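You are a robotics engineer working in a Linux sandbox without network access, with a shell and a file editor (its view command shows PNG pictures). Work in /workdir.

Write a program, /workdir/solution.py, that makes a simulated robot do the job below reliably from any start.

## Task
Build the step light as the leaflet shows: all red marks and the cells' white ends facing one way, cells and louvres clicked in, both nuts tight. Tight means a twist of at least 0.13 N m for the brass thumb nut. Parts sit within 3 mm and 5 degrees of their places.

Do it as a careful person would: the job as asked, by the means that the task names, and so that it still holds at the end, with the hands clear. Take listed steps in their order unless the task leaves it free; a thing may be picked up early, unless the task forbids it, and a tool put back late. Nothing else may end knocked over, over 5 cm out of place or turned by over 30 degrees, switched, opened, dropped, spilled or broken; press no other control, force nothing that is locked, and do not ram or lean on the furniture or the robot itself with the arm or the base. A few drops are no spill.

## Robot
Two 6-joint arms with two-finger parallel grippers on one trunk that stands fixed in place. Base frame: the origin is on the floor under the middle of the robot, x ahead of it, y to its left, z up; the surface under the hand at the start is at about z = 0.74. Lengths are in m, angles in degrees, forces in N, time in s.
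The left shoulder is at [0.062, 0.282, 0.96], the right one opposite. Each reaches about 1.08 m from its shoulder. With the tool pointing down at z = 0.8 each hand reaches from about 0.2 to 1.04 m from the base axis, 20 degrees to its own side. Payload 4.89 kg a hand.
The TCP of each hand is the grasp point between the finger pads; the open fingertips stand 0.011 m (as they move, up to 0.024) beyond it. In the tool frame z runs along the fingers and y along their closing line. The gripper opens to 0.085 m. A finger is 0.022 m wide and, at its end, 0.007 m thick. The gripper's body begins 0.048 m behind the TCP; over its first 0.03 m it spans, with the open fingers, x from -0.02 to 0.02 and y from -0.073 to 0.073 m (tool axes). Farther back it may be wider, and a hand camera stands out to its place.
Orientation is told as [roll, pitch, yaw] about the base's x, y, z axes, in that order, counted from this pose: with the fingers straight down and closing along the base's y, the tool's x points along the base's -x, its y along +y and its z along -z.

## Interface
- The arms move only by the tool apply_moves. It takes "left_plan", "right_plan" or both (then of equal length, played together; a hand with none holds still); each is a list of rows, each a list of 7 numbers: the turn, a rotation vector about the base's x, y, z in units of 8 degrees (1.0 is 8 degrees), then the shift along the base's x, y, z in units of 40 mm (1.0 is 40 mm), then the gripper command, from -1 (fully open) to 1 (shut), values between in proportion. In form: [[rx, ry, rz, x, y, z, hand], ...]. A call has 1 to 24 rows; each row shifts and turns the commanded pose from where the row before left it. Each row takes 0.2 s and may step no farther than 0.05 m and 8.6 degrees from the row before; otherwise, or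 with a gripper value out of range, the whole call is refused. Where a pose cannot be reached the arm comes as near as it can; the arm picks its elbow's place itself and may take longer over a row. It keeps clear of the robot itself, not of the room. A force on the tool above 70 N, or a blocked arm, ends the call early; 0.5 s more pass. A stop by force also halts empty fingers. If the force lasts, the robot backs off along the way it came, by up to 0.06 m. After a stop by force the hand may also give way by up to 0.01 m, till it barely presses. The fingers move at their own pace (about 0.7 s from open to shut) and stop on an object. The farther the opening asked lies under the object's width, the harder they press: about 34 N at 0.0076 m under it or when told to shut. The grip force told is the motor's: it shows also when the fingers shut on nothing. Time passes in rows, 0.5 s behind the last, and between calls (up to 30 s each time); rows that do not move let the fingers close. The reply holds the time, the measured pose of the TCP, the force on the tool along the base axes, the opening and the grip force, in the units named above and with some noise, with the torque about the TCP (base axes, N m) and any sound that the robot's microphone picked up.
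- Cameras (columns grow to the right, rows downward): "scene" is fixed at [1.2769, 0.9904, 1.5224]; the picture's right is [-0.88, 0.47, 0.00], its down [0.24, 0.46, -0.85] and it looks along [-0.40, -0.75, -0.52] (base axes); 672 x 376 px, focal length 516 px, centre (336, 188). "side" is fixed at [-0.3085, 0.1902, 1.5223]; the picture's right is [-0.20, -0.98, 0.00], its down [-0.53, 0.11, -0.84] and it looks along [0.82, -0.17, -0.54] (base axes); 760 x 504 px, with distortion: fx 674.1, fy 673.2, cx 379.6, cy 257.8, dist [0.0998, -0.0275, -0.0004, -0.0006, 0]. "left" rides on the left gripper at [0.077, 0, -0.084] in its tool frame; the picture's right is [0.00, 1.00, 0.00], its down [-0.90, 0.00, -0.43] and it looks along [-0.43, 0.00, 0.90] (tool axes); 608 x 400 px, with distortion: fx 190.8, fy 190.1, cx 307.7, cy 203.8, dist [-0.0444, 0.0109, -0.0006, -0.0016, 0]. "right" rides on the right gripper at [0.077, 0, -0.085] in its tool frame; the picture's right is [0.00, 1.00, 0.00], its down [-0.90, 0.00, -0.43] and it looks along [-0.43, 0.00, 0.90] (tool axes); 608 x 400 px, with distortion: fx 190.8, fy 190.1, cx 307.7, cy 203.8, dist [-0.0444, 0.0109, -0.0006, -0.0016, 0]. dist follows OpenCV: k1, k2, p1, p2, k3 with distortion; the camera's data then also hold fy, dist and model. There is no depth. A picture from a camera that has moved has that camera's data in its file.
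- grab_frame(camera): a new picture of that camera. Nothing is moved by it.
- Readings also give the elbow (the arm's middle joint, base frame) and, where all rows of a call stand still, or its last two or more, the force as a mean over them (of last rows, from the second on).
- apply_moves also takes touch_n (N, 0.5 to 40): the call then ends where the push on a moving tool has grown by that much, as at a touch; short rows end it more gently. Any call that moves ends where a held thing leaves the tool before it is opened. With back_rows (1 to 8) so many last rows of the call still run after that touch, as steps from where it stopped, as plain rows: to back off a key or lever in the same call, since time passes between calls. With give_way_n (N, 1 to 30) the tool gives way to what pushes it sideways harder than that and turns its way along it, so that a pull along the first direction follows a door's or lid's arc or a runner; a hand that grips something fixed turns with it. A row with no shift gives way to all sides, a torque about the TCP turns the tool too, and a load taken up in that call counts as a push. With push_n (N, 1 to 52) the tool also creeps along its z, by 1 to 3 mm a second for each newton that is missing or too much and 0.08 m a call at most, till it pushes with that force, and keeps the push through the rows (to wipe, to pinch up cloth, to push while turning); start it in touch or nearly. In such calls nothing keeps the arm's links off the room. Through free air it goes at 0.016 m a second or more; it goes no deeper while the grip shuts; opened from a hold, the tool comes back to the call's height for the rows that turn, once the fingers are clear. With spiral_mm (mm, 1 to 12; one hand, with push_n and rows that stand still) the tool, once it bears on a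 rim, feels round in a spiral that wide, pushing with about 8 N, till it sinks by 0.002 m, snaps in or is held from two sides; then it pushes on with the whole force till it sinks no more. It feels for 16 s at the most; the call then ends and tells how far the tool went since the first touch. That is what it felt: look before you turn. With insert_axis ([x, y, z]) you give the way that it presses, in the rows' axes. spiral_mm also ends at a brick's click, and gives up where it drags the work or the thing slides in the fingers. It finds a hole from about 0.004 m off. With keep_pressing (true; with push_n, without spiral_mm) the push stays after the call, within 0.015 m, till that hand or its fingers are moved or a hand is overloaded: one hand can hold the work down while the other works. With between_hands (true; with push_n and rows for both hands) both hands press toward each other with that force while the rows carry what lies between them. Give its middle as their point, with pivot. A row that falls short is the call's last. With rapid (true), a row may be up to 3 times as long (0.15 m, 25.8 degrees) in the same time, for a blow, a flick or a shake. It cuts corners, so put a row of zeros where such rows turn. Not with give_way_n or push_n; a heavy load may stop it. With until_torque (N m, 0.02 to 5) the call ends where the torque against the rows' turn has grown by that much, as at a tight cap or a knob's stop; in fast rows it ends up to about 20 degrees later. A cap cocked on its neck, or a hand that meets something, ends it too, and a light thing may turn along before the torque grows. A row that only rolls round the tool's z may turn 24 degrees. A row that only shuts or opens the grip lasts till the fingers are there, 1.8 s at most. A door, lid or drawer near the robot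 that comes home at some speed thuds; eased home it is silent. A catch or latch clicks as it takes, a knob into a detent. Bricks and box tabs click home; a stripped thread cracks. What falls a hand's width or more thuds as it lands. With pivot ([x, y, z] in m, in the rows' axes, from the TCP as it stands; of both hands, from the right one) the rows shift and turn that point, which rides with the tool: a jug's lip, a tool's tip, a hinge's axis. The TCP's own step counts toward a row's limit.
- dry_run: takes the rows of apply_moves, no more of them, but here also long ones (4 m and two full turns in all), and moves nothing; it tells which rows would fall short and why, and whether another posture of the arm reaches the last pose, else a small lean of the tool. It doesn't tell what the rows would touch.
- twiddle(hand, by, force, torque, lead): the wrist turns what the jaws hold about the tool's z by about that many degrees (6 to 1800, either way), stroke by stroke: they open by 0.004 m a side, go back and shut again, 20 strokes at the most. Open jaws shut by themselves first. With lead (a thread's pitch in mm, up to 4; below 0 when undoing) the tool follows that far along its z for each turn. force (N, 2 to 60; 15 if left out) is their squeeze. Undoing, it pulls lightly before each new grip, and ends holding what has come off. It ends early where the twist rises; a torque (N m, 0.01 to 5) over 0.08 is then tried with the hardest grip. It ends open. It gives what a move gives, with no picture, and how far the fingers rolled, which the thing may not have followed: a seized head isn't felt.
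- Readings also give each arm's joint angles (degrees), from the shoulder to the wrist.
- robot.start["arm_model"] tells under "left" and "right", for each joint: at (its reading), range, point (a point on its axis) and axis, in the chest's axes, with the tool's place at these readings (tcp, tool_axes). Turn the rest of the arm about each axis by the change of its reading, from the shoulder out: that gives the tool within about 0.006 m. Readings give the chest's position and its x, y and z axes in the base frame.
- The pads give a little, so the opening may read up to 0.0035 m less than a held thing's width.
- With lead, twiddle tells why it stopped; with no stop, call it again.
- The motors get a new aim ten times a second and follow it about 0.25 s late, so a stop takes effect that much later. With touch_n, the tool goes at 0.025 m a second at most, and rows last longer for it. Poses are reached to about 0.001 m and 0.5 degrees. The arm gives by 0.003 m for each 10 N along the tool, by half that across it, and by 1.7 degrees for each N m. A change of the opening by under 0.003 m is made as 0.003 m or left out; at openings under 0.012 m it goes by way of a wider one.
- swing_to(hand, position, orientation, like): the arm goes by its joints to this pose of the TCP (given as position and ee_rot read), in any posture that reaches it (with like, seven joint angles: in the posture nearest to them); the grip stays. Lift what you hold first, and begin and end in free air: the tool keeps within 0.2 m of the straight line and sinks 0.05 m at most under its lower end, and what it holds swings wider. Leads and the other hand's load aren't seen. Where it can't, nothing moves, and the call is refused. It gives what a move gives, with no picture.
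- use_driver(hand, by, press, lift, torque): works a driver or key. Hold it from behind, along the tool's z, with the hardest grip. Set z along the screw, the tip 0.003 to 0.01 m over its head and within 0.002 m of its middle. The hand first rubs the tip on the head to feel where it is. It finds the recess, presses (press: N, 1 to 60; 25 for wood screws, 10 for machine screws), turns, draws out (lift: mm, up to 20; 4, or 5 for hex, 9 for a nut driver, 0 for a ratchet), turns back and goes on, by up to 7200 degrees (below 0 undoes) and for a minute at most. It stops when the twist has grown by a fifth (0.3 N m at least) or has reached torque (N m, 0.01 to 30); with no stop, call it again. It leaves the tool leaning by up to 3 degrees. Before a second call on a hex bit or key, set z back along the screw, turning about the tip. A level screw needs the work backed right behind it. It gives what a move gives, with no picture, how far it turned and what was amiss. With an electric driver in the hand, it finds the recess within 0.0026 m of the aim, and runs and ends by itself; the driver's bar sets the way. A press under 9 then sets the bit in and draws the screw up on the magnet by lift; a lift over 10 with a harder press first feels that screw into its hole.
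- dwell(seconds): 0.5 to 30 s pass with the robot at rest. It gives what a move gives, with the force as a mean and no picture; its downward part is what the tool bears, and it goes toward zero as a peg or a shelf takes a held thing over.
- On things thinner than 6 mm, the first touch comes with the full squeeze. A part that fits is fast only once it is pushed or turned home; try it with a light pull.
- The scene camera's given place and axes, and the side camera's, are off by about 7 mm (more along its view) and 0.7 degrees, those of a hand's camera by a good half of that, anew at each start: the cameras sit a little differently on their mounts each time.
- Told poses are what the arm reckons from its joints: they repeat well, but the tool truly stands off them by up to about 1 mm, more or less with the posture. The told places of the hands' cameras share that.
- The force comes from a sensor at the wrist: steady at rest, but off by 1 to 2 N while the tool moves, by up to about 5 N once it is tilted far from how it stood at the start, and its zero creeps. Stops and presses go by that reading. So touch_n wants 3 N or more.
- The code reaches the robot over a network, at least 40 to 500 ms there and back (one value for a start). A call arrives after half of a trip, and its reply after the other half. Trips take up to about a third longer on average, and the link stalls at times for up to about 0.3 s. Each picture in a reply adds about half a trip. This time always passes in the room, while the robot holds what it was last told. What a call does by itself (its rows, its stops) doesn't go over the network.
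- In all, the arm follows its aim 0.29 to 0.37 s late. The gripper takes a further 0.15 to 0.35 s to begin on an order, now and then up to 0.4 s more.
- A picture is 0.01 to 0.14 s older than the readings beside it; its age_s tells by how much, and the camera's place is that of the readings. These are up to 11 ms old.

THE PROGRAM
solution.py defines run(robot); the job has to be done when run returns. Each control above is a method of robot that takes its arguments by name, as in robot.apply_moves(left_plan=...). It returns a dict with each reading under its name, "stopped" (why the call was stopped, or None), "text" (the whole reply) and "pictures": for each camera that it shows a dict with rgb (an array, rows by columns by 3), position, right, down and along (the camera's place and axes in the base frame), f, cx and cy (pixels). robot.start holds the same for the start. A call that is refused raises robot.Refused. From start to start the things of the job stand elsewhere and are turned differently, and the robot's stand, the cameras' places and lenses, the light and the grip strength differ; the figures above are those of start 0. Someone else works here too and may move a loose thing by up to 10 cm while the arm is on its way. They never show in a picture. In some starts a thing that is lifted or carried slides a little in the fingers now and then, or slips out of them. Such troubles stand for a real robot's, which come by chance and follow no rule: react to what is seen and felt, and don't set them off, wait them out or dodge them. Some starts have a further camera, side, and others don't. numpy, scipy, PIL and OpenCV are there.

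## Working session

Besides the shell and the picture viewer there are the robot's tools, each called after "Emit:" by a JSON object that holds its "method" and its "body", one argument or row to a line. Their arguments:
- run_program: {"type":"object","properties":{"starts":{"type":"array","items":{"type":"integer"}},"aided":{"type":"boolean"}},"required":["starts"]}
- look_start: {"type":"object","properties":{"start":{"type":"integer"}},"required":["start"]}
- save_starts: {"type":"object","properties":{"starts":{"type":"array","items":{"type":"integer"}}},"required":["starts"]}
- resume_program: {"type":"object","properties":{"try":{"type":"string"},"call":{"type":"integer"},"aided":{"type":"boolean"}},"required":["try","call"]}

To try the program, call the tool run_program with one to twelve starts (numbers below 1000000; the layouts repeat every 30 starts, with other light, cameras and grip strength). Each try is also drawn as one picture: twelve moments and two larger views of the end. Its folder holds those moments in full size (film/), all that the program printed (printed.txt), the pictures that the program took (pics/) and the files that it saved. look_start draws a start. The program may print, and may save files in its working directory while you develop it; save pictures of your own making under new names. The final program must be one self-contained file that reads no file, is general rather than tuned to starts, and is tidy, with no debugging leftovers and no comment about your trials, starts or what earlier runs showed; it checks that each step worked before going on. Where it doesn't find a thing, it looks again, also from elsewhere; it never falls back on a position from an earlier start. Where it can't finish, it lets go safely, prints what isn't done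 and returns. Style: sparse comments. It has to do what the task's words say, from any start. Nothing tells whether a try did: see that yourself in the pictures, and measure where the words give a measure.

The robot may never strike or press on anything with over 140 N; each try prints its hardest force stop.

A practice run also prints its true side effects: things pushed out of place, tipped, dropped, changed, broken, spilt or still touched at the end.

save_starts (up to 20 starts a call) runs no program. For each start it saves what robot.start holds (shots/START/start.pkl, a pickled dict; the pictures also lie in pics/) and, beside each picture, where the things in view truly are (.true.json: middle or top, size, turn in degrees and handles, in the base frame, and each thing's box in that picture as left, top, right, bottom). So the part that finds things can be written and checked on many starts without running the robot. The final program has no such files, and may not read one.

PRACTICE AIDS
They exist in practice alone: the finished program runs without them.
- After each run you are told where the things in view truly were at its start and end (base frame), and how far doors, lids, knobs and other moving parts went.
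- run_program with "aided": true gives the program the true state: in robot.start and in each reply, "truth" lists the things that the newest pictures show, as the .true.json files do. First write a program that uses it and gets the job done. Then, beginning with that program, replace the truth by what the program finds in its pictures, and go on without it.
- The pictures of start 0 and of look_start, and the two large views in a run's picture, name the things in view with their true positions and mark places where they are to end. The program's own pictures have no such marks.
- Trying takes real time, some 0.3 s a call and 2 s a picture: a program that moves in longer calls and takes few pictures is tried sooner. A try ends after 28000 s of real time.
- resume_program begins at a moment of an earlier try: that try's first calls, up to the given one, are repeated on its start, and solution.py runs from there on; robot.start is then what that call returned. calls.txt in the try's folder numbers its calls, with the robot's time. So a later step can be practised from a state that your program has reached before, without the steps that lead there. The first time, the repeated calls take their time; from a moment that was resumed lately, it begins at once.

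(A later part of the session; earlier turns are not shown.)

```bash
cd /workdir; ls; wc -l src/*.py; cat src/60_table.py
```

```text
base.py
build.py
cam.py
core.py
devlog.py
dv.py
ed.py
geo.py
m1.py
m2.py
memlog.sh
mock.py
mont.py
pics
runs
shots
slides.py
slips.py
solution.py
src
start0
stats.py
survey_dev.py
t1.py
t2.py
t3.py
t4.py
t5.py
t6.py
t7.py
tmp
tr.sh
x1.py
x2.py
x3.py
x4.py
x5.py
x6.py
xdrop.py
xdry.py
xf.py
xflip.py
xl.py
xnut.py
xpop.py
xr.py
xs.py
xsp.py
  122 src/10_base.py
  216 src/20_arm.py
  130 src/30_shot.py
  249 src/40_parts.py
  236 src/50_see.py
  193 src/60_table.py
   99 src/70_plan.py
  575 src/80_job.py
 1820 total


class Slot:
    """A part's place in the housing's frame.

    The part may first touch at mouth above its seat; stopped lower than inside, it has found its way in.
    """

    def __init__(self, kind, x, z, mouth, inside, clicks=False):
        self.kind, self.pose, self.mouth, self.inside, self.clicks = kind, pose(x, 0, z), mouth, inside, clicks


SLOTS = ([Slot(CELL, x, 8.0, 16, 17.5, clicks=True) for x in (-57, 0, 57)]
         + [Slot(BOARD, 0, 24.1, 20, 4), Slot(REFLECTOR, 0, 27.3, 17, 5), Slot(LENS, 0, 37.3, 7, 4), Slot(COVER, 0, 18.0, 14, 2.5)]
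         + [Slot(LOUVRE, x, 48.0, 5, 2.8, clicks=True) for x in (-54, -18, 18, 54)]
         + [Slot(NUT, x, 48.0, 10, 7.7) for x in (-101, 101)])
BARE = Slot(HOUSING, 0, 0, 0, 0)


class Thing:
    def __init__(self, kind, T):
        self.kind, self.pose, self.in_hand = kind, T, None
        self.lost = self.strayed = self.shaken = self.doubted = False
        self.misses, self.regrips = [], 0

    def on_rails(self):
        return self.kind.lies_at > 8 and abs(self.pose[2, 3] - TABLE - self.kind.lies_at) < 1.5 and tilt_of(self.pose) < 2


class Relief:
    """How high the solids stand, on a grid of 2 mm."""

    def __init__(self, solids, margin):
        self.height = np.full((1000, 750), TABLE - 1, np.float32)
        blocks = [apply(T, corners(piece)) for T, boxes in solids for b in grown(boxes, (margin, margin, 0))
                  for piece in ([b] if T[2, 2] > 0.9999 else diced(b, 12))]
        for block in sorted(blocks, key=lambda points: points[:, 2].max()):
            cv2.fillConvexPoly(self.height, cv2.convexHull(self.cells(block)), float(block[:, 2].max()))

    @staticmethod
    def cells(points):
        return np.rint(points[:, :2] / 2 + [0, 500]).astype(np.int32).clip(0, [749, 999])

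    def depth(self, points):
        """How deep the deepest of the points lies in a solid."""
        column, row = self.cells(points).T
        return (self.height[row, column] - points[:, 2]).max()

    def clear(self, points):
        return self.depth(points) < 0


class Table:
    """What is known of the table: the things on it, and the slots that are filled."""

    def __init__(self):
        self.things, self.filled, self.overview = [], [], []
        self.housing, self.play = None, np.eye(4)

    def add(self, kind, T):
        self.things.append(Thing(kind, T))
        return self.things[-1]

    def all_of(self, kind):
        return [thing for thing in self.things if thing.kind.part is kind]

    def goal(self, slot):
        rides = slot is self.top() or slot.kind is LOUVRE
        return self.housing.pose @ (self.play if rides else np.eye(4)) @ slot.pose

    def on_assembly(self, thing):
        return (abs((inv(self.housing.pose) @ thing.pose)[:2, 3]) < HOUSING.size[:2] / 2).all()

    def before_leaflet(self, points):
        """Whether the points are in front of the line of the leaflet's foot, and so well off the wall."""
        return apply(inv(self.all_of(LEAFLET)[0].pose), points)[:, 1].max() < 0

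    def solids(self, *without):
        standing = [thing for thing in self.things if thing not in without and thing.in_hand is None and not thing.lost]
        built = self.filled if self.housing in standing else []
        return [(thing.pose, thing.kind.boxes) for thing in standing] + [(self.goal(slot), slot.kind.boxes) for slot in built]

    def beside(self, thing):
        """The solids that may hide a part from close by."""
        return [(T, boxes) for T, boxes in self.solids(thing, *self.all_of(LEAFLET)) if apart(T, thing.pose) < 230]

    def relief(self, *without, margin=2.5):
        return Relief(self.solids(*without), margin)

    def sightings(self, kind, shots, z, centre=None, radius=380, least=0.3):
        """Where the pictures show the kind, as (likeness, pose), the surest first."""
        leaflets = [(thing.pose, LEAFLET.boxes) for thing in self.all_of(LEAFLET)]
        found = []
        for shot in shots:
            eye = shot.camera[:3, 3]
            middle = (eye + 200 * shot.camera[:3, 2])[:2] if centre is None else centre
            found += [f for f in search(kind, [shot], middle, radius, z, 6, least) if not blocked(eye, f[1][None, :3, 3], leaflets)[0]]
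        found.sort(key=lambda f: -f[0])
        merged = []
        while found:
            score, T = found[0]
            same = [f for f in found if apart(f[1], T) < 22]
            found = [f for f in found if apart(f[1], T) >= 22]
            T[:2, 3] = np.mean([U[:2, 3] for other, U in same if other > score - 0.15], axis=0)
            merged.append((score + 0.2 * sum(f[0] for f in same[1:3]), T))
        return sorted(merged, key=lambda f: -f[0])

    def free_places(self, thing):
        """Poses on the bare table with room round the part, the nearest first."""
        x, y = [g.ravel() for g in np.meshgrid(np.arange(350, 950, 25.0), np.arange(-600, 601, 25.0))]
        yaws = yaw_of(thing.pose) + np.array(sorted(range(-165, 181, 15), key=abs))
        length, width = thing.kind.size[:2] / 2 + 24
        ground = lattice(box(-length, length, -width, width, 0, 0), 18)
        bare = np.hstack([share("wood", ground, self.overview, placings(x, y, TABLE, [yaw])) for yaw in yaws]) > 0.93
        relief = self.relief(thing)
        cost = np.hypot(x - thing.pose[0, 3], y - thing.pose[1, 3])[:, None] + abs(yaws - yaws[0])
        for i, k in sorted(np.argwhere(bare), key=lambda index: cost[tuple(index)]):
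            T = pose(x[i], y[i], TABLE, yaws[k])
            if relief.clear(apply(T, ground)):
                yield T

    def slides(self, thing):
        """For each way that a part can be drawn, the shifts along it and the poses in which it would then lie."""
        T, relief, rails = thing.pose, self.relief(thing), inv(self.all_of(PLATE_REST)[0].pose)
        length, width = thing.kind.size[:2] / 2
        underside = lattice(box(-length, length, -width, width, 1.5, 1.5), 10)
        touching = max(0, relief.depth(apply(T, underside))) if tilt_of(T) > 2 else 0
        for angle in (90, 270, 0, 180, 45, 135, 225, 315):
            stops = []
            for shift in np.outer(np.arange(12, 150, 12), pose(yaw=yaw_of(T) + angle)[:3, 0]):
                U = shifted(T, *shift)
                if relief.depth(apply(U, underside)) > touching or (thing.on_rails() and (abs((rails @ U)[:2, 3]) > [25, 80]).any()):
                    break
                U = U if thing.on_rails() else levelled(U, TABLE)
                if relief.clear(apply(U, underside)):
                    stops.append((shift, U))
            yield stops

    def measure(self, thing, shots):
        """The pose in which the pictures show a loose part near where it should be, if they do."""
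        kind, T, solids = thing.kind, thing.pose, self.beside(thing)
        if thing.shaken:
            fits = [fit_askew(kind, U, shots, solids) for U in (settle(kind, shots, T)[1], T)]
        else:
            found = [U for _, U in search(kind, shots, T[:2, 3], 20, T[2, 3], least=0.3)]
            fits = [Fit(kind, kind.turned_like(U, T), shots, ON_TABLE, solids, sweep=(3, 3, 0, 0, 0, 4)) for U in found]
        fit = max(fits, key=lambda fit: fit.support, default=None)
        if not fit or fit.support < 0.4:
            return None
        return fit.pose if kind.period else fit.pose @ pose(yaw=yaw_of(T) - yaw_of(fit.pose))

    def top(self):
        """The slot of the part by which the assembly is seen best."""
        return next((slot for slot in self.filled[::-1] if slot.kind in (REFLECTOR, LENS, COVER)), BARE)

    def posts(self):
        return self.housing.pose, HOUSING.boxes[2:]

    def register(self, shots):
        """Measures where the assembly stands; returns how far off its ends may be, if it was seen where expected."""
        top = self.top()
        above = [(self.goal(slot), grown(slot.kind.boxes, (2, 2, 0))) for slot in self.filled if slot.pose[2, 3] > top.pose[2, 3] + 20]
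        others = self.solids(self.housing, *self.all_of(LEAFLET))
        fit = Fit(top.kind, self.goal(top), shots, ON_TABLE, [*others, *above, self.posts()], sweep=(4, 4, 0, 0, 0, 2))
        if fit.support < 0.5:
            return np.inf
        doubt = np.linalg.norm(fit.error[[0, 1, 5]] * [1, 1, np.radians(100)])
        if doubt < 0.8:
            self.housing.pose = fit.pose @ inv(self.play @ top.pose)
        return doubt

    def seated(self, slot, shots):
        """Whether the pictures show the part in its slot."""
        T = self.goal(slot)
        if not slot.kind.long:
            return share(*slot.kind.looks[0], shots, T) > 0.5
        fit = Fit(slot.kind, T, shots, (3, 3, 3, 0.01, 3, 4), [self.posts()], sweep=(4, 4, 0, 0, 0, 2))
        ends = apply(inv(T) @ fit.pose, spots((-93, 93), (0,), 0))
        return fit.support > 0.5 and abs(ends[:, 2]).max() < 0.45 * slot.mouth

    def note_play(self, shots):
        """Measures from above how the part just put on lies within its play on the pins or studs."""
        slot, self.play = self.filled[-1], np.eye(4)
        if slot.kind is not COVER:
            rim = Fit(HOUSING, self.housing.pose, shots, ON_TABLE, [(self.goal(slot), grown(slot.kind.boxes, 2))], sweep=(4, 4, 0, 0, 0, 2))
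            if rim.support > 0.6:
                self.housing.pose = rim.pose
        if slot is self.top():
            before = self.housing.pose
            self.register(shots)
            change = untwist(inv(before) @ self.housing.pose)
            self.play = pose(*change[:2].clip(-0.6, 0.6), 0, change[5].clip(-0.35, 0.35))
            self.housing.pose = self.housing.pose @ inv(self.play)
```

```bash
cd /workdir; cat src/80_job.py
```

```text
class Builder:
    def __init__(self, robot):
        self.robot = robot
        self.hands = [Hand(robot, "left"), Hand(robot, "right")]
        self.table = Table()
        self.nudges = nudges()

    # Moving about

    def travel(self, hand, goal):
        for other in self.hands:
            if other is not hand:
                self.park(other)
        self.go(hand, goal)

    def park(self, hand):
        if apart(hand.aim, hand.home) > 20:
            self.go(hand, hand.home)

    def go(self, hand, goal):
        """Rises, then goes to above the goal by a way that is clear; after a stop, by another."""
        start, goal = hand.raised(hand.aim), hand.raised(goal)
        relief = self.table.relief(margin=0)
        first, last = [shifted(T, *120 * hand.inward(T) + [0, 0, 30]) for T in (start, goal)]
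        upright = levelled(start, start[2, 3] + 60)
        vias = [[], [upright], [first], [last], [first, last], [first, pose(520, 150 * hand.side, 950), last]]
        for via in vias[hand.balks % len(vias):] + vias:
            stops = [start, *via, goal]
            path = [hand.raised(T) for A, B in zip(stops, stops[1:]) for T in hand.line(A, B)]
            if all(hand.reaches(T) and relief.clear(np.vstack([hand.body(T, hand.opening), apply(T, hand.load_points())]))
                   for T in path):
                rise = hand.line(hand.aim, start, 25) if start[2, 3] > hand.aim[2, 3] + 2 else []
                return hand.glide(rise + path)
        raise Trouble(f"no clear way for the {hand.name} hand")

    def views(self, hand, poses):
        """Pictures from those of the poses that can be reached."""
        shots, relief = [], self.table.relief(margin=8)
        for T in poses:
            T = hand.drawn_in(hand.raised(T))
            if T is not None and relief.clear(np.vstack([hand.body(T, hand.opening), apply(T, hand.load_points())])):
                self.travel(hand, T)
                shots.append(hand.look())
        return shots

    def nearest_hand(self, T):
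        return min(self.hands, key=lambda hand: np.linalg.norm(hand.shoulder - T[:3, 3]))

    def viewpoints(self, hand, T, yaw, height, offsets, ahead=0):
        """Upright poses side by side over a place; if that is too far, the hand looks sideways from nearer by."""
        V = pose(*T[:2, 3], TABLE + height, yaw)
        if hand.drawn_in(V, 35) is not None:
            return [V @ pose(ahead, y) for y in offsets]
        heading = hand.posture(V)[2]
        V = pose(*T[:2, 3], TABLE + height + 20, heading + (90 if wrap(yaw - heading) > 0 else -90))
        return [V @ pose(ahead + x) for x in offsets]

    # Finding things

    def look_round(self, offset=0):
        shots = []
        for hand in self.hands[::-1]:
            hand.asked = WIDE_OPEN
            y = hand.side * (230 + offset)
            shots += self.views(hand, [pose(520, y, 1060), pose(740, y, 1060), pose(850, y, 1060, pitch=-15)])
        return shots

    def discover(self, kind, count):
        """Finds the things of a kind in the overview, looking again from elsewhere if some are missing."""
        table = self.table
        for offset in (-130, 130, None):
            if kind is LEAFLET:
                found = search(LEAFLET, table.overview, (800, 0), 750, TABLE)
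            else:
                found = table.sightings(kind, table.overview, TABLE + kind.lies_at)
            relief = table.relief(margin=5)
            found = [T for score, T in found if score > 0.68 and relief.clear(T[None, :3, 3])][:count]
            if len(found) == count:
                return [table.add(kind, T) for T in found]
            if offset:
                table.overview += self.look_round(offset)
        raise Trouble(f"not every {kind.name} was found")

    def survey(self):
        table = self.table
        table.overview = self.look_round()
        self.discover(LEAFLET, 1)
        table.housing, = self.discover(HOUSING, 1)
        cover, = self.discover(COVER, 1)
        for hand in self.hands:
            self.tune(hand, [table.housing, cover])
        table.things.remove(cover)
        for shot in table.overview:
            shot.plan_view = None
        for kind in (COVER, CELL, BOARD, REFLECTOR, LENS, LOUVRE, NUT):
            self.discover(kind, sum(slot.kind is kind for slot in SLOTS))
        for rest, kinds in ((CELL_REST, [CELL]), (PLATE_REST, [BOARD, REFLECTOR, LENS])):
            poses = [thing.pose for thing in table.things if thing.kind in kinds]
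            table.add(rest, pose(*np.mean(poses, axis=0)[:2, 3], TABLE, yaw_of(poses[0])))

    def tune(self, hand, things):
        """Calibrates a hand's camera on the housing or, failing that, on the cover."""
        for thing in things:
            G = min((thing.pose, thing.pose @ pose(yaw=180)), key=lambda T: abs(hand.posture(T)[1]))
            shots = self.views(hand, [G @ V for V in CALIBRATION_VIEWS])
            found = search(thing.kind, shots[:2], G[:2, 3], 130, TABLE, least=0.5) if len(shots) > 3 else []
            if found:
                calibrate(hand, thing, found[0][1], shots, self.table.beside(thing))
            if hand.calibrated:
                return

    def inspect(self, hand, thing, yaw):
        """Measures a loose part from close above; one that may not lie flat, from two sides."""
        kind, T = thing.kind, thing.pose
        height = 95 + kind.size[2] / 2 + max(0, T[2, 3] - TABLE - 10)
        shots = self.views(hand, self.viewpoints(hand, T, yaw, height, (-40, 40) if thing.shaken else (0,)))
        found = self.table.measure(thing, shots) if shots else None
        if found is None:
            thing.lost = True
            raise Trouble(f"the {kind.name} is not where it was")
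        if thing.shaken and kind.part.back:
            thing.kind = side_shown(kind.part, shots, found)
        thing.pose, thing.shaken = found, False
        change = untwist(inv(T) @ thing.pose)
        if thing.kind is not kind or np.linalg.norm(change[:3]) > 12 or np.linalg.norm(change[3:]) > 12:
            thing.lost = kind is not kind.part and not kind.long
            raise Trouble(f"the {kind.name} lies otherwise than expected")
        return shots

    def find_again(self, thing):
        """Looks for a part round where it was last, then wherever the whole table shows something like it."""
        table, part = self.table, thing.kind.part
        covered = thing is table.housing and table.top().kind is COVER
        kinds, seat = ([COVER], table.top().pose) if covered else (part.aspects, np.eye(4))
        known = [(other.pose, other.kind) for other in table.all_of(part) if other is not thing and not other.lost]
        known += [(table.goal(slot), part) for slot in table.filled if slot.kind is part]
        new = lambda U: all(apart(U, K) > 11 or abs(U[2, 3] - K[2, 3]) > 11 for K, _ in known)

        def masked(shots):
            for shot in shots:
                shot.masked += known
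            return shots

        def places():
            yield thing.pose, 0
            shots = masked(self.look_round())
            found = [f for kind in kinds for f in table.sightings(kind, shots, TABLE + 5) if new(f[1])]
            for _, U in sorted(found, key=lambda f: -f[0])[:4]:
                yield U, 60
            yield thing.pose, -70

        for T, turn in places():
            hand = self.nearest_hand(T)
            hand.asked = WIDE_OPEN
            shots = masked(self.views(hand, self.viewpoints(hand, T, hand.posture(T)[2] + turn, 170, (-55, 55), 30)))
            if len(shots) < 2:
                continue
            if thing is table.housing:
                found = [(score, part, U @ inv(seat)) for score, U in search(kinds[0], shots, T[:2, 3], 170, TABLE + seat[2, 3], clutter=0.5)]
            else:
                fits = [(kind, fit_askew(kind, U, shots, ())) for kind in kinds for _, U in search_askew(kind, shots, T[:2, 3], 170)]
                found = [(likeness(kind, shots, fit.pose, 0.5) * fit.support, kind, fit.pose) for kind, fit in fits if new(fit.pose)]
            score, kind, U = max(found, key=lambda f: f[0], default=(0, None, None))
            if score > 0.25:
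                thing.kind, thing.pose = kind, kind.turned_like(U, thing.pose)
                thing.lost, thing.strayed, thing.shaken = False, True, thing is not table.housing
                return self.check_neighbours(thing, shots)
        raise Trouble(f"the {part.name} cannot be found")

    def find_lost(self, part):
        for thing in self.table.all_of(part):
            if thing.lost:
                self.find_again(thing)

    def check_neighbours(self, thing, shots):
        """Measures the long parts again that a fallen one may have knocked."""
        for other in self.table.things:
            if other.kind.long and other.kind.grips and other not in (thing, self.table.housing) and apart(other.pose, thing.pose) < 150:
                still = Fit(other.kind, other.pose, shots, ON_TABLE, self.table.beside(other))
                if still.support < 0.7:
                    other.shaken = True
                    found = self.table.measure(other, shots)
                    other.pose = other.pose if found is None else found

    # Taking and putting down

    def pick(self, thing, way):
        hand, kind, grip = way.hand, thing.kind, way.grip
        hand.asked, hand.grip = way.opening, grip
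        thing.pose = way.pose
        shots = self.inspect(hand, thing, yaw_of(way.pose @ way.hold))
        over = pose(z=kind.size[2] - grip.tips + 8) @ way.hold
        self.travel(hand, thing.pose @ over)
        blocked_early = hand.feel(thing.pose @ over, 6, 5)
        if blocked_early:
            thing.misses.append(thing.pose @ way.hold)
        shots.append(hand.look())
        fit = Fit(kind, thing.pose, shots[-1:], ON_TABLE, self.table.beside(thing), sweep=(2, 2, 0, 0, 0, 2))
        if blocked_early or fit.support < 0.35 or apart(fit.pose, thing.pose) > 5:
            thing.lost = True
            raise Trouble(f"the {kind.name} is no longer under the hand")
        thing.pose = Fit(kind, fit.pose, shots, ON_TABLE, self.table.beside(thing)).pose
        G = thing.pose @ way.hold
        hand.aim = hand.at.copy()
        hand.feel(G, 6, 4, first=hand.line(hand.aim, thing.pose @ over, 4, 2))
        early = hand.at[2, 3] - G[2, 3]
        if 1 < early < grip.leeway:
            hand.aim = hand.at.copy()
            hand.follow([shifted(hand.aim, z=fingertip(grip.width) - fingertip(way.opening) - 1)])
        if early < grip.leeway:
            hand.set_fingers(grip.width - 9)
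        if not hand.holding():
            hand.set_fingers(way.opening)
            thing.lost = True
            thing.misses.append(G)
            raise Trouble(f"the fingers did not get the {kind.name}")
        hand.take(thing, thing.pose)

    def release(self, hand):
        thing, hand.load = hand.load, None
        thing.pose, thing.in_hand = hand.at @ thing.in_hand, None
        hand.set_fingers(hand.grip.width + 10)
        hand.glide(hand.line(hand.aim, hand.raised(hand.aim), 20))

    def set_down(self, hand, T):
        thing = hand.load
        G = T @ inv(thing.in_hand)
        self.travel(hand, G)
        if not hand.feel(shifted(G, z=8), 5, 5):
            hand.feel(shifted(G, z=-3), 5, 2)
        hand.ease()
        self.release(hand)
        thing.pose = levelled(thing.pose, T[2, 3])

    def way_on(self, slot, thing, T, reliefs):
        """The best way to take a part that lies at T into the slot or, if it has fallen over, to right it."""
        kind = thing.kind
        ways = [way for hand in self.hands if hand.calibrated for way in ways_to_take(hand, thing, T, kind.grips[0], reliefs[0])]
        if kind is slot.kind:
            return best_way(ways, self.table.goal(slot), reliefs[1])
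        if kind.long:
            return min(ways, key=lambda way: way.cost, default=None)
        if T[2, 3] > TABLE + 1.5:
            return None
        for way in sorted(ways, key=lambda way: way.cost):
            onward, tipped = not kind.period or way.pose[:3, 0] @ T[:3, 0] > 0, way.pose @ kind.tipped
            if onward and best_way([way], tipped, reliefs[0]):
                if all(self.table.before_leaflet(way.hand.links(U @ way.hold)[:3]) for U in (way.pose, tipped)):
                    return way
        return None

    def tip(self, hand):
        """Sets the load down on an edge, so that it falls on to its next side."""
        thing, T = hand.load, hand.load.pose
        thing.misses.append(hand.at)
        self.set_down(hand, T @ thing.kind.tipped)
        thing.pose, thing.lost, thing.misses = T, True, []

    def turn_over(self, giver):
        """Passes the load to the other hand, which takes it from behind and lays it down."""
        thing, taker = giver.load, next(hand for hand in self.hands if hand is not giver)
        G, H, P = meeting(giver, taker, self.table.relief())
        self.travel(giver, G)
        taker.grip = thing.kind.part.grips[0]
        taker.asked = taker.grip.width + 20
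        self.go(taker, H @ pose(z=70))
        if not taker.feel(H, 6, 5):
            taker.set_fingers(taker.grip.width - 9)
        passed = taker.holding()
        leaver = giver if passed else taker
        if passed:
            thing.kind, thing.strayed, giver.load = thing.kind.part, True, None
            taker.take(thing, P)
        leaver.set_fingers(leaver.grip.width + 20)
        leaver.glide(leaver.line(leaver.aim, leaver.aim @ pose(z=70), 15))
        self.put_back(taker if passed else giver)
        thing.lost, thing.misses = True, []

    def ways_to_move(self, thing, T, relief):
        ways = []
        for hand, grip in itertools.product(self.hands, thing.kind.grips):
            ways += sorted(ways_to_take(hand, thing, T, grip, relief, loosely=True), key=lambda way: way.cost)[:4]
        return [way for way in ways if way.cost < min(other.cost for other in ways) + 12]

    def relay(self, thing, will_do):
        """Moves a part to the nearest free place that will do; returns whether there is one."""
        relief = self.table.relief(thing)
        ways = self.ways_to_move(thing, thing.pose, relief)
        for T in self.table.free_places(thing) if ways else []:
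            way = best_way(ways, shifted(T, z=12), relief)
            if way and will_do(T):
                self.pick(thing, way)
                self.set_down(way.hand, T)
                return True
        return False

    def plan_slide(self, thing, will_do):
        """The shortest slide to well within where it will do, as the hand, its pose, the shift and the part's end."""
        T, size, relief, plans = thing.pose, thing.kind.size, self.table.relief(thing), []
        hands = sorted(self.hands, key=lambda hand: hand is not self.nearest_hand(T))
        for stops in self.table.slides(thing):
            first = next((k for k, (_, U) in enumerate(stops) if will_do(U)), None)
            if first is not None:
                plans.append((np.linalg.norm(stops[first][0]), *stops[first:first + 3][-1]))
        for (_, shift, U), hand in itertools.product(sorted(plans, key=lambda plan: plan[0]), hands):
            start = apply(T, [0, np.copysign(max(0, size[1] / 2 - 11), shift @ T[:3, 1]), size[2]])
            G = pressing_pose(hand, start, start + shift, relief)
            if G is not None:
                return hand, G, shift, U
        return None

    def slide(self, thing, will_do):
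        """Draws a part with the fingertips to where it will do; returns whether there is such a place."""
        plan = self.plan_slide(thing, will_do)
        if plan:
            hand = plan[0]
            hand.asked = WIDE_OPEN
            self.inspect(hand, thing, hand.posture(thing.pose)[2] + 1)
            plan = self.plan_slide(thing, will_do)
        if not plan:
            return False
        hand, G, shift, end = plan
        hand.asked, slope = 0, np.sin(np.radians(tilt_of(thing.pose)))
        self.travel(hand, G)
        if not hand.feel(shifted(G, z=6 + 14 * slope), 5, 5) and hand.feel(shifted(G, z=-5), 4, 1.5):
            pressed = shifted(hand.at, z=-2)
            hand.follow([pressed, pressed] + hand.line(pressed, shifted(pressed, *shift), 7), **({"push_n": 6} if slope > 0.05 else {}))
            hand.aim, thing.pose, thing.shaken = hand.at.copy(), end, slope > 0.05
        self.go(hand, hand.aim)
        hand.asked = WIDE_OPEN
        self.inspect(hand, thing, yaw_of(hand.aim))
        return True

    def fetch(self, slot):
        """Takes a part for the slot, having brought it within reach and righted it if need be; returns the hand."""
        table = self.table
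        for _ in range(7):
            self.find_lost(slot.kind)
            things = [thing for thing in table.all_of(slot.kind) if table.on_assembly(thing)] or table.all_of(slot.kind)
            reliefs = {thing: (table.relief(thing), table.relief(table.housing, thing)) for thing in things}
            options = [(self.way_on(slot, thing, thing.pose, reliefs[thing]), thing) for thing in reliefs]
            way, thing = min(options, key=lambda option: option[0].cost if option[0] else np.inf)
            if way:
                self.pick(thing, way)
                if thing.kind is slot.kind:
                    return way.hand
                (self.turn_over if thing.kind.long else self.tip)(way.hand)
                continue
            handy = lambda T: self.way_on(slot, thing, T, reliefs[thing])
            movable = lambda T: self.ways_to_move(thing, T, reliefs[thing][0])
            means = (self.slide, self.relay) if thing.on_rails() else (self.relay, self.slide)
            if not (any(move(thing, handy) for move in means) or self.slide(thing, movable)):
                thing.lost, thing.misses = True, []
                break
        raise Trouble(f"the {slot.kind.name} cannot be brought within reach")

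    def make_workable(self):
        """Moves the housing if one of its slots is beyond the arms."""
        table = self.table
        relief = table.relief(*[thing for thing in table.things if thing.kind is not LEAFLET])
        by_plates = self.nearest_hand(table.all_of(PLATE_REST)[0].pose)

        def workable(B, spare):
            return all(any(hand.calibrated and fits(hand, B @ slot.pose @ hold, slot.kind.grips[0].width, relief, spare)
                           for hand in ([by_plates] if slot.kind.lies_at > 8 else self.hands) for _, hold in holds(slot.kind.grips[0], 0))
                       for slot in SLOTS[len(table.filled):][::-1])

        if not workable(table.housing.pose, 14) and not self.relay(table.housing, lambda B: workable(B, 40)):
            raise Trouble("the housing cannot be brought within reach")

    # Building

    def sight(self, hand, slot):
        """Measures the assembly from both sides, and how the load sits in the fingers."""
        table, thing = self.table, hand.load
        G = slot.pose @ inv(thing.in_hand)
        lean, yaw = lean_and_yaw(G)
        facing = np.sign(G[0, 0])
        G = twist(np.r_[G[0, 3] if G[0, 3] * facing > 80 else 0, 0, G[2, 3], lean.clip(-8, 8)]) @ pose(yaw=yaw)
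        aside = 82 if slot.kind.long else 60
        shots = []
        for back, y in ((0, aside), (30, aside + 25)):
            poses = [table.housing.pose @ shifted(G, -facing * back, s * y, 5) for s in (-1, 1)]
            shots += self.views(hand, sorted(poses, key=lambda T: apart(T, hand.aim)))
            if shots:
                self.check_load(hand, shots[-2:])
            doubt = table.register(shots)
            if doubt < 0.3:
                return
        if doubt > 0.8:
            table.housing.lost = True
            raise Trouble("the housing is not where it was")

    def check_load(self, hand, shots):
        thing = hand.load
        kind = thing.kind
        if not hand.holding():
            raise Trouble(f"the {kind.name} has left the fingers")
        spread = (3, 0.5, 1, 0.3, 1.5, 0.4) if kind.long else (2, 0.4, 0.05, 0.05, 0.05, 0.4)
        found = [(Fit(kind, shot.tool @ thing.in_hand, [shot], spread, sweep=(3, 0, 0, 0, 0, 0)), shot) for shot in shots]
        fit, shot = found[-1] if found[-1][0].support > 0.8 * found[0][0].support else found[0]
        slip = untwist(inv(shot.tool @ thing.in_hand) @ fit.pose)
        least = max(0.4, 0.62 - 0.08 * thing.regrips) if kind in (LOUVRE, NUT) else 0.4
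        if fit.support < least or (not kind.long and np.linalg.norm(slip[:3]) > 1.15 + 0.3 * thing.regrips):
            thing.regrips += 1
            raise Trouble(f"the {kind.name} has slid in the fingers")
        thing.in_hand = inv(shot.tool) @ fit.pose

    def lower(self, hand, G, slot, searching):
        """Lowers the load into its slot, with the hand at G when it is seated; returns whether it went in."""
        upright = tilt_of(G) < 1.5
        gap = lambda: hand.at[2, 3] - G[2, 3]
        mark = lambda: G if upright else shifted(G, z=gap())
        down = lambda T, height: shifted(T, *(T[:3, 2] if upright else np.array([0, 0, 1])) * (height - gap()))
        self.travel(hand, G)
        hand.trim(mark())
        clicks = hand.clicks
        clicked = lambda: slot.clicks and hand.clicks > clicks
        if not hand.feel(down(hand.at, slot.mouth + 3), 8, 5):
            hand.aim = hand.at.copy()
            lined_up = hand.at @ pose(*np.round((inv(hand.at) @ mark())[:2, 3]))
            hand.feel(down(lined_up, -4), 8, 2, first=[lined_up])
        if slot.kind in (LOUVRE, NUT) and gap() > slot.mouth + 1.2:
            hand.ease()
            raise Trouble(f"the {slot.kind.name} meets its place askew")
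        if slot.kind in (LOUVRE, NUT) and searching and gap() > slot.inside and not clicked():
            hand.feel_round(8)
            if gap() < slot.inside:
                self.table.housing.pose = shifted(self.table.housing.pose, *(hand.at - G)[:2, 3])
        if not (clicked() or -2 < gap() < slot.inside):
            return False
        for force in (20, 32) if slot.clicks else ():
            hand.ease()
            hand.feel(down(hand.at, min(0, gap()) - 0.3 * force), force, 3)
            if clicked():
                break
        hand.ease()
        if slot.clicks and not clicked():
            raise Trouble(f"the {slot.kind.name} did not click in")
        return True

    def tighten(self, hand, G):
        """Runs the nut down and tightens it."""
        G, turns = shifted(G, *(hand.at - G)[:2, 3]), 0.0
        nut, hand.load = hand.load, None
        nut.pose, nut.in_hand = G @ nut.in_hand, None
        for _ in range(6):
            text = hand.twiddle(by=720, force=15, torque=NUT_TORQUE, lead=1.0)["text"]
            turns += float(re.search(r"fingers rolled: (-?[\d.]+)", text).group(1)) / 360
            if "rose to the torque" in text:
                break
            hand.glide(hand.line(hand.aim, shifted(G, z=max(0, THREAD - turns))))
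        hand.glide(hand.line(hand.aim, hand.raised(hand.aim), 20))
        return "rose to the torque" in text and turns > 3

    def put_in(self, slot):
        """Fetches a part and puts it into the slot; returns the hand and the part."""
        hand = self.fetch(slot)
        thing = hand.load
        for attempt in range(5):
            self.sight(hand, slot)
            G = self.table.goal(slot) @ next(self.nudges) @ inv(thing.in_hand)
            if self.lower(hand, G, slot, searching=attempt > 0):
                break
            hand.ease()
        else:
            raise Trouble(f"the {slot.kind.name} does not go in")
        if slot.kind is not NUT:
            self.release(hand)
        elif not self.tighten(hand, G):
            thing.kind, thing.shaken, thing.strayed = UPTURNED_NUT, True, True
            raise Trouble("the nut does not tighten and may be upside down")
        return hand, thing

    def fill(self, slot):
        table = self.table
        self.find_lost(slot.kind)
        hand, thing = self.nearest_hand(table.housing.pose), table.all_of(slot.kind)[0]
        in_place = any(abs(untwist(inv(table.goal(slot)) @ T)).max() < 4 for T in slot.kind.turns(thing.pose))
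        if not (slot.kind.long and in_place and thing.shaken and not thing.doubted):
            hand, thing = self.put_in(slot)
        above = min((table.housing.pose, table.housing.pose @ pose(yaw=180)), key=lambda T: abs(wrap(yaw_of(T) - yaw_of(hand.aim))))
        shots = self.views(hand, [above]) if slot.kind.long else []
        shots = shots or [hand.look()]
        thing.doubted = not table.seated(slot, shots)
        if thing.doubted:
            thing.lost = table.housing.lost = True
            raise Trouble(f"the {slot.kind.name} is not seen in its place")
        table.things.remove(thing)
        table.filled.append(slot)
        if slot.kind.long:
            table.note_play(shots)

    def unclicked(self):
        return sum(slot.clicks for slot in self.table.filled) > sum(hand.clicks for hand in self.hands)

    def press_home(self):
        """After a pop, presses the uncovered cells or louvres with the fingertips, the last first, until one clicks."""
        uncovered = itertools.takewhile(lambda slot: not slot.kind.long, self.table.filled[::-1])
        for slot in [slot for slot in uncovered if slot.clicks]:
            if not self.unclicked():
                return
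            opening = max(0, slot.kind.size[1] - 18)
            top = self.table.goal(slot) @ pose(z=slot.kind.size[2] + fingertip(opening))
            options = [(hand, G) for hand in self.hands for G in (top, top @ pose(yaw=180)) if within_reach(hand, G)]
            for hand, G in sorted(options, key=lambda option: apart(option[0].aim, top) + abs(option[0].posture(option[1])[1]))[:1]:
                hand.asked = opening
                self.travel(hand, G)
                hand.feel(shifted(G, z=-10), 30, 2.5)
                hand.ease()
                self.go(hand, hand.aim)

    def empty_hands(self):
        """Puts back what a hand still holds, or notes that it has fallen."""
        for hand in self.hands:
            thing = hand.load
            if thing:
                hand.set_fingers(hand.asked)
                if hand.holding():
                    self.put_back(hand)
                else:
                    thing.pose = levelled(hand.at @ thing.in_hand, TABLE)
                    hand.load, thing.in_hand, thing.lost = None, None, True
            if hand.raised(hand.aim)[2, 3] > hand.aim[2, 3] + 2:
                hand.glide(hand.line(hand.aim, hand.raised(hand.aim), 20))

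    def put_back(self, hand):
        """Sets the load down where it lay or, if it had strayed there, on the bare table."""
        thing, relief = hand.load, self.table.relief()
        T = thing.pose
        if thing.strayed:
            places = self.table.free_places(thing)
            T = next((U for U in places if fits(hand, shifted(U, z=12) @ inv(thing.in_hand), hand.grip.width + 10, relief)), T)
        self.set_down(hand, T)

    def persist(self, step, *arguments):
        """Tries a step several times, tidying up in between."""
        for attempt in range(14):
            try:
                self.empty_hands()
                if self.table.housing.lost:
                    self.find_again(self.table.housing)
                    self.make_workable()
                return step(*arguments)
            except (Trouble, self.robot.Refused) as trouble:
                print(f"{trouble}; trying again" if attempt < 13 else trouble)
        raise Trouble("giving up")

    def build(self):
        self.survey()
        self.persist(self.make_workable)
        for slot in SLOTS:
            self.nudges = nudges()
            self.persist(self.fill, slot)
            self.persist(self.press_home)

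    def finish(self):
        self.empty_hands()
        for hand in self.hands:
            self.park(hand)


def run(robot):
    builder = Builder(robot)
    for stage in (builder.build, builder.finish):
        try:
            stage()
        except Exception as trouble:
            print(f"Stopped: {trouble}")
    missing = [slot.kind.name for slot in SLOTS if slot not in builder.table.filled]
    if builder.unclicked():
        missing.append("clicking in a part that popped out")
    print("Not done: " + ", ".join(missing) if missing else "The step light is built.")
```

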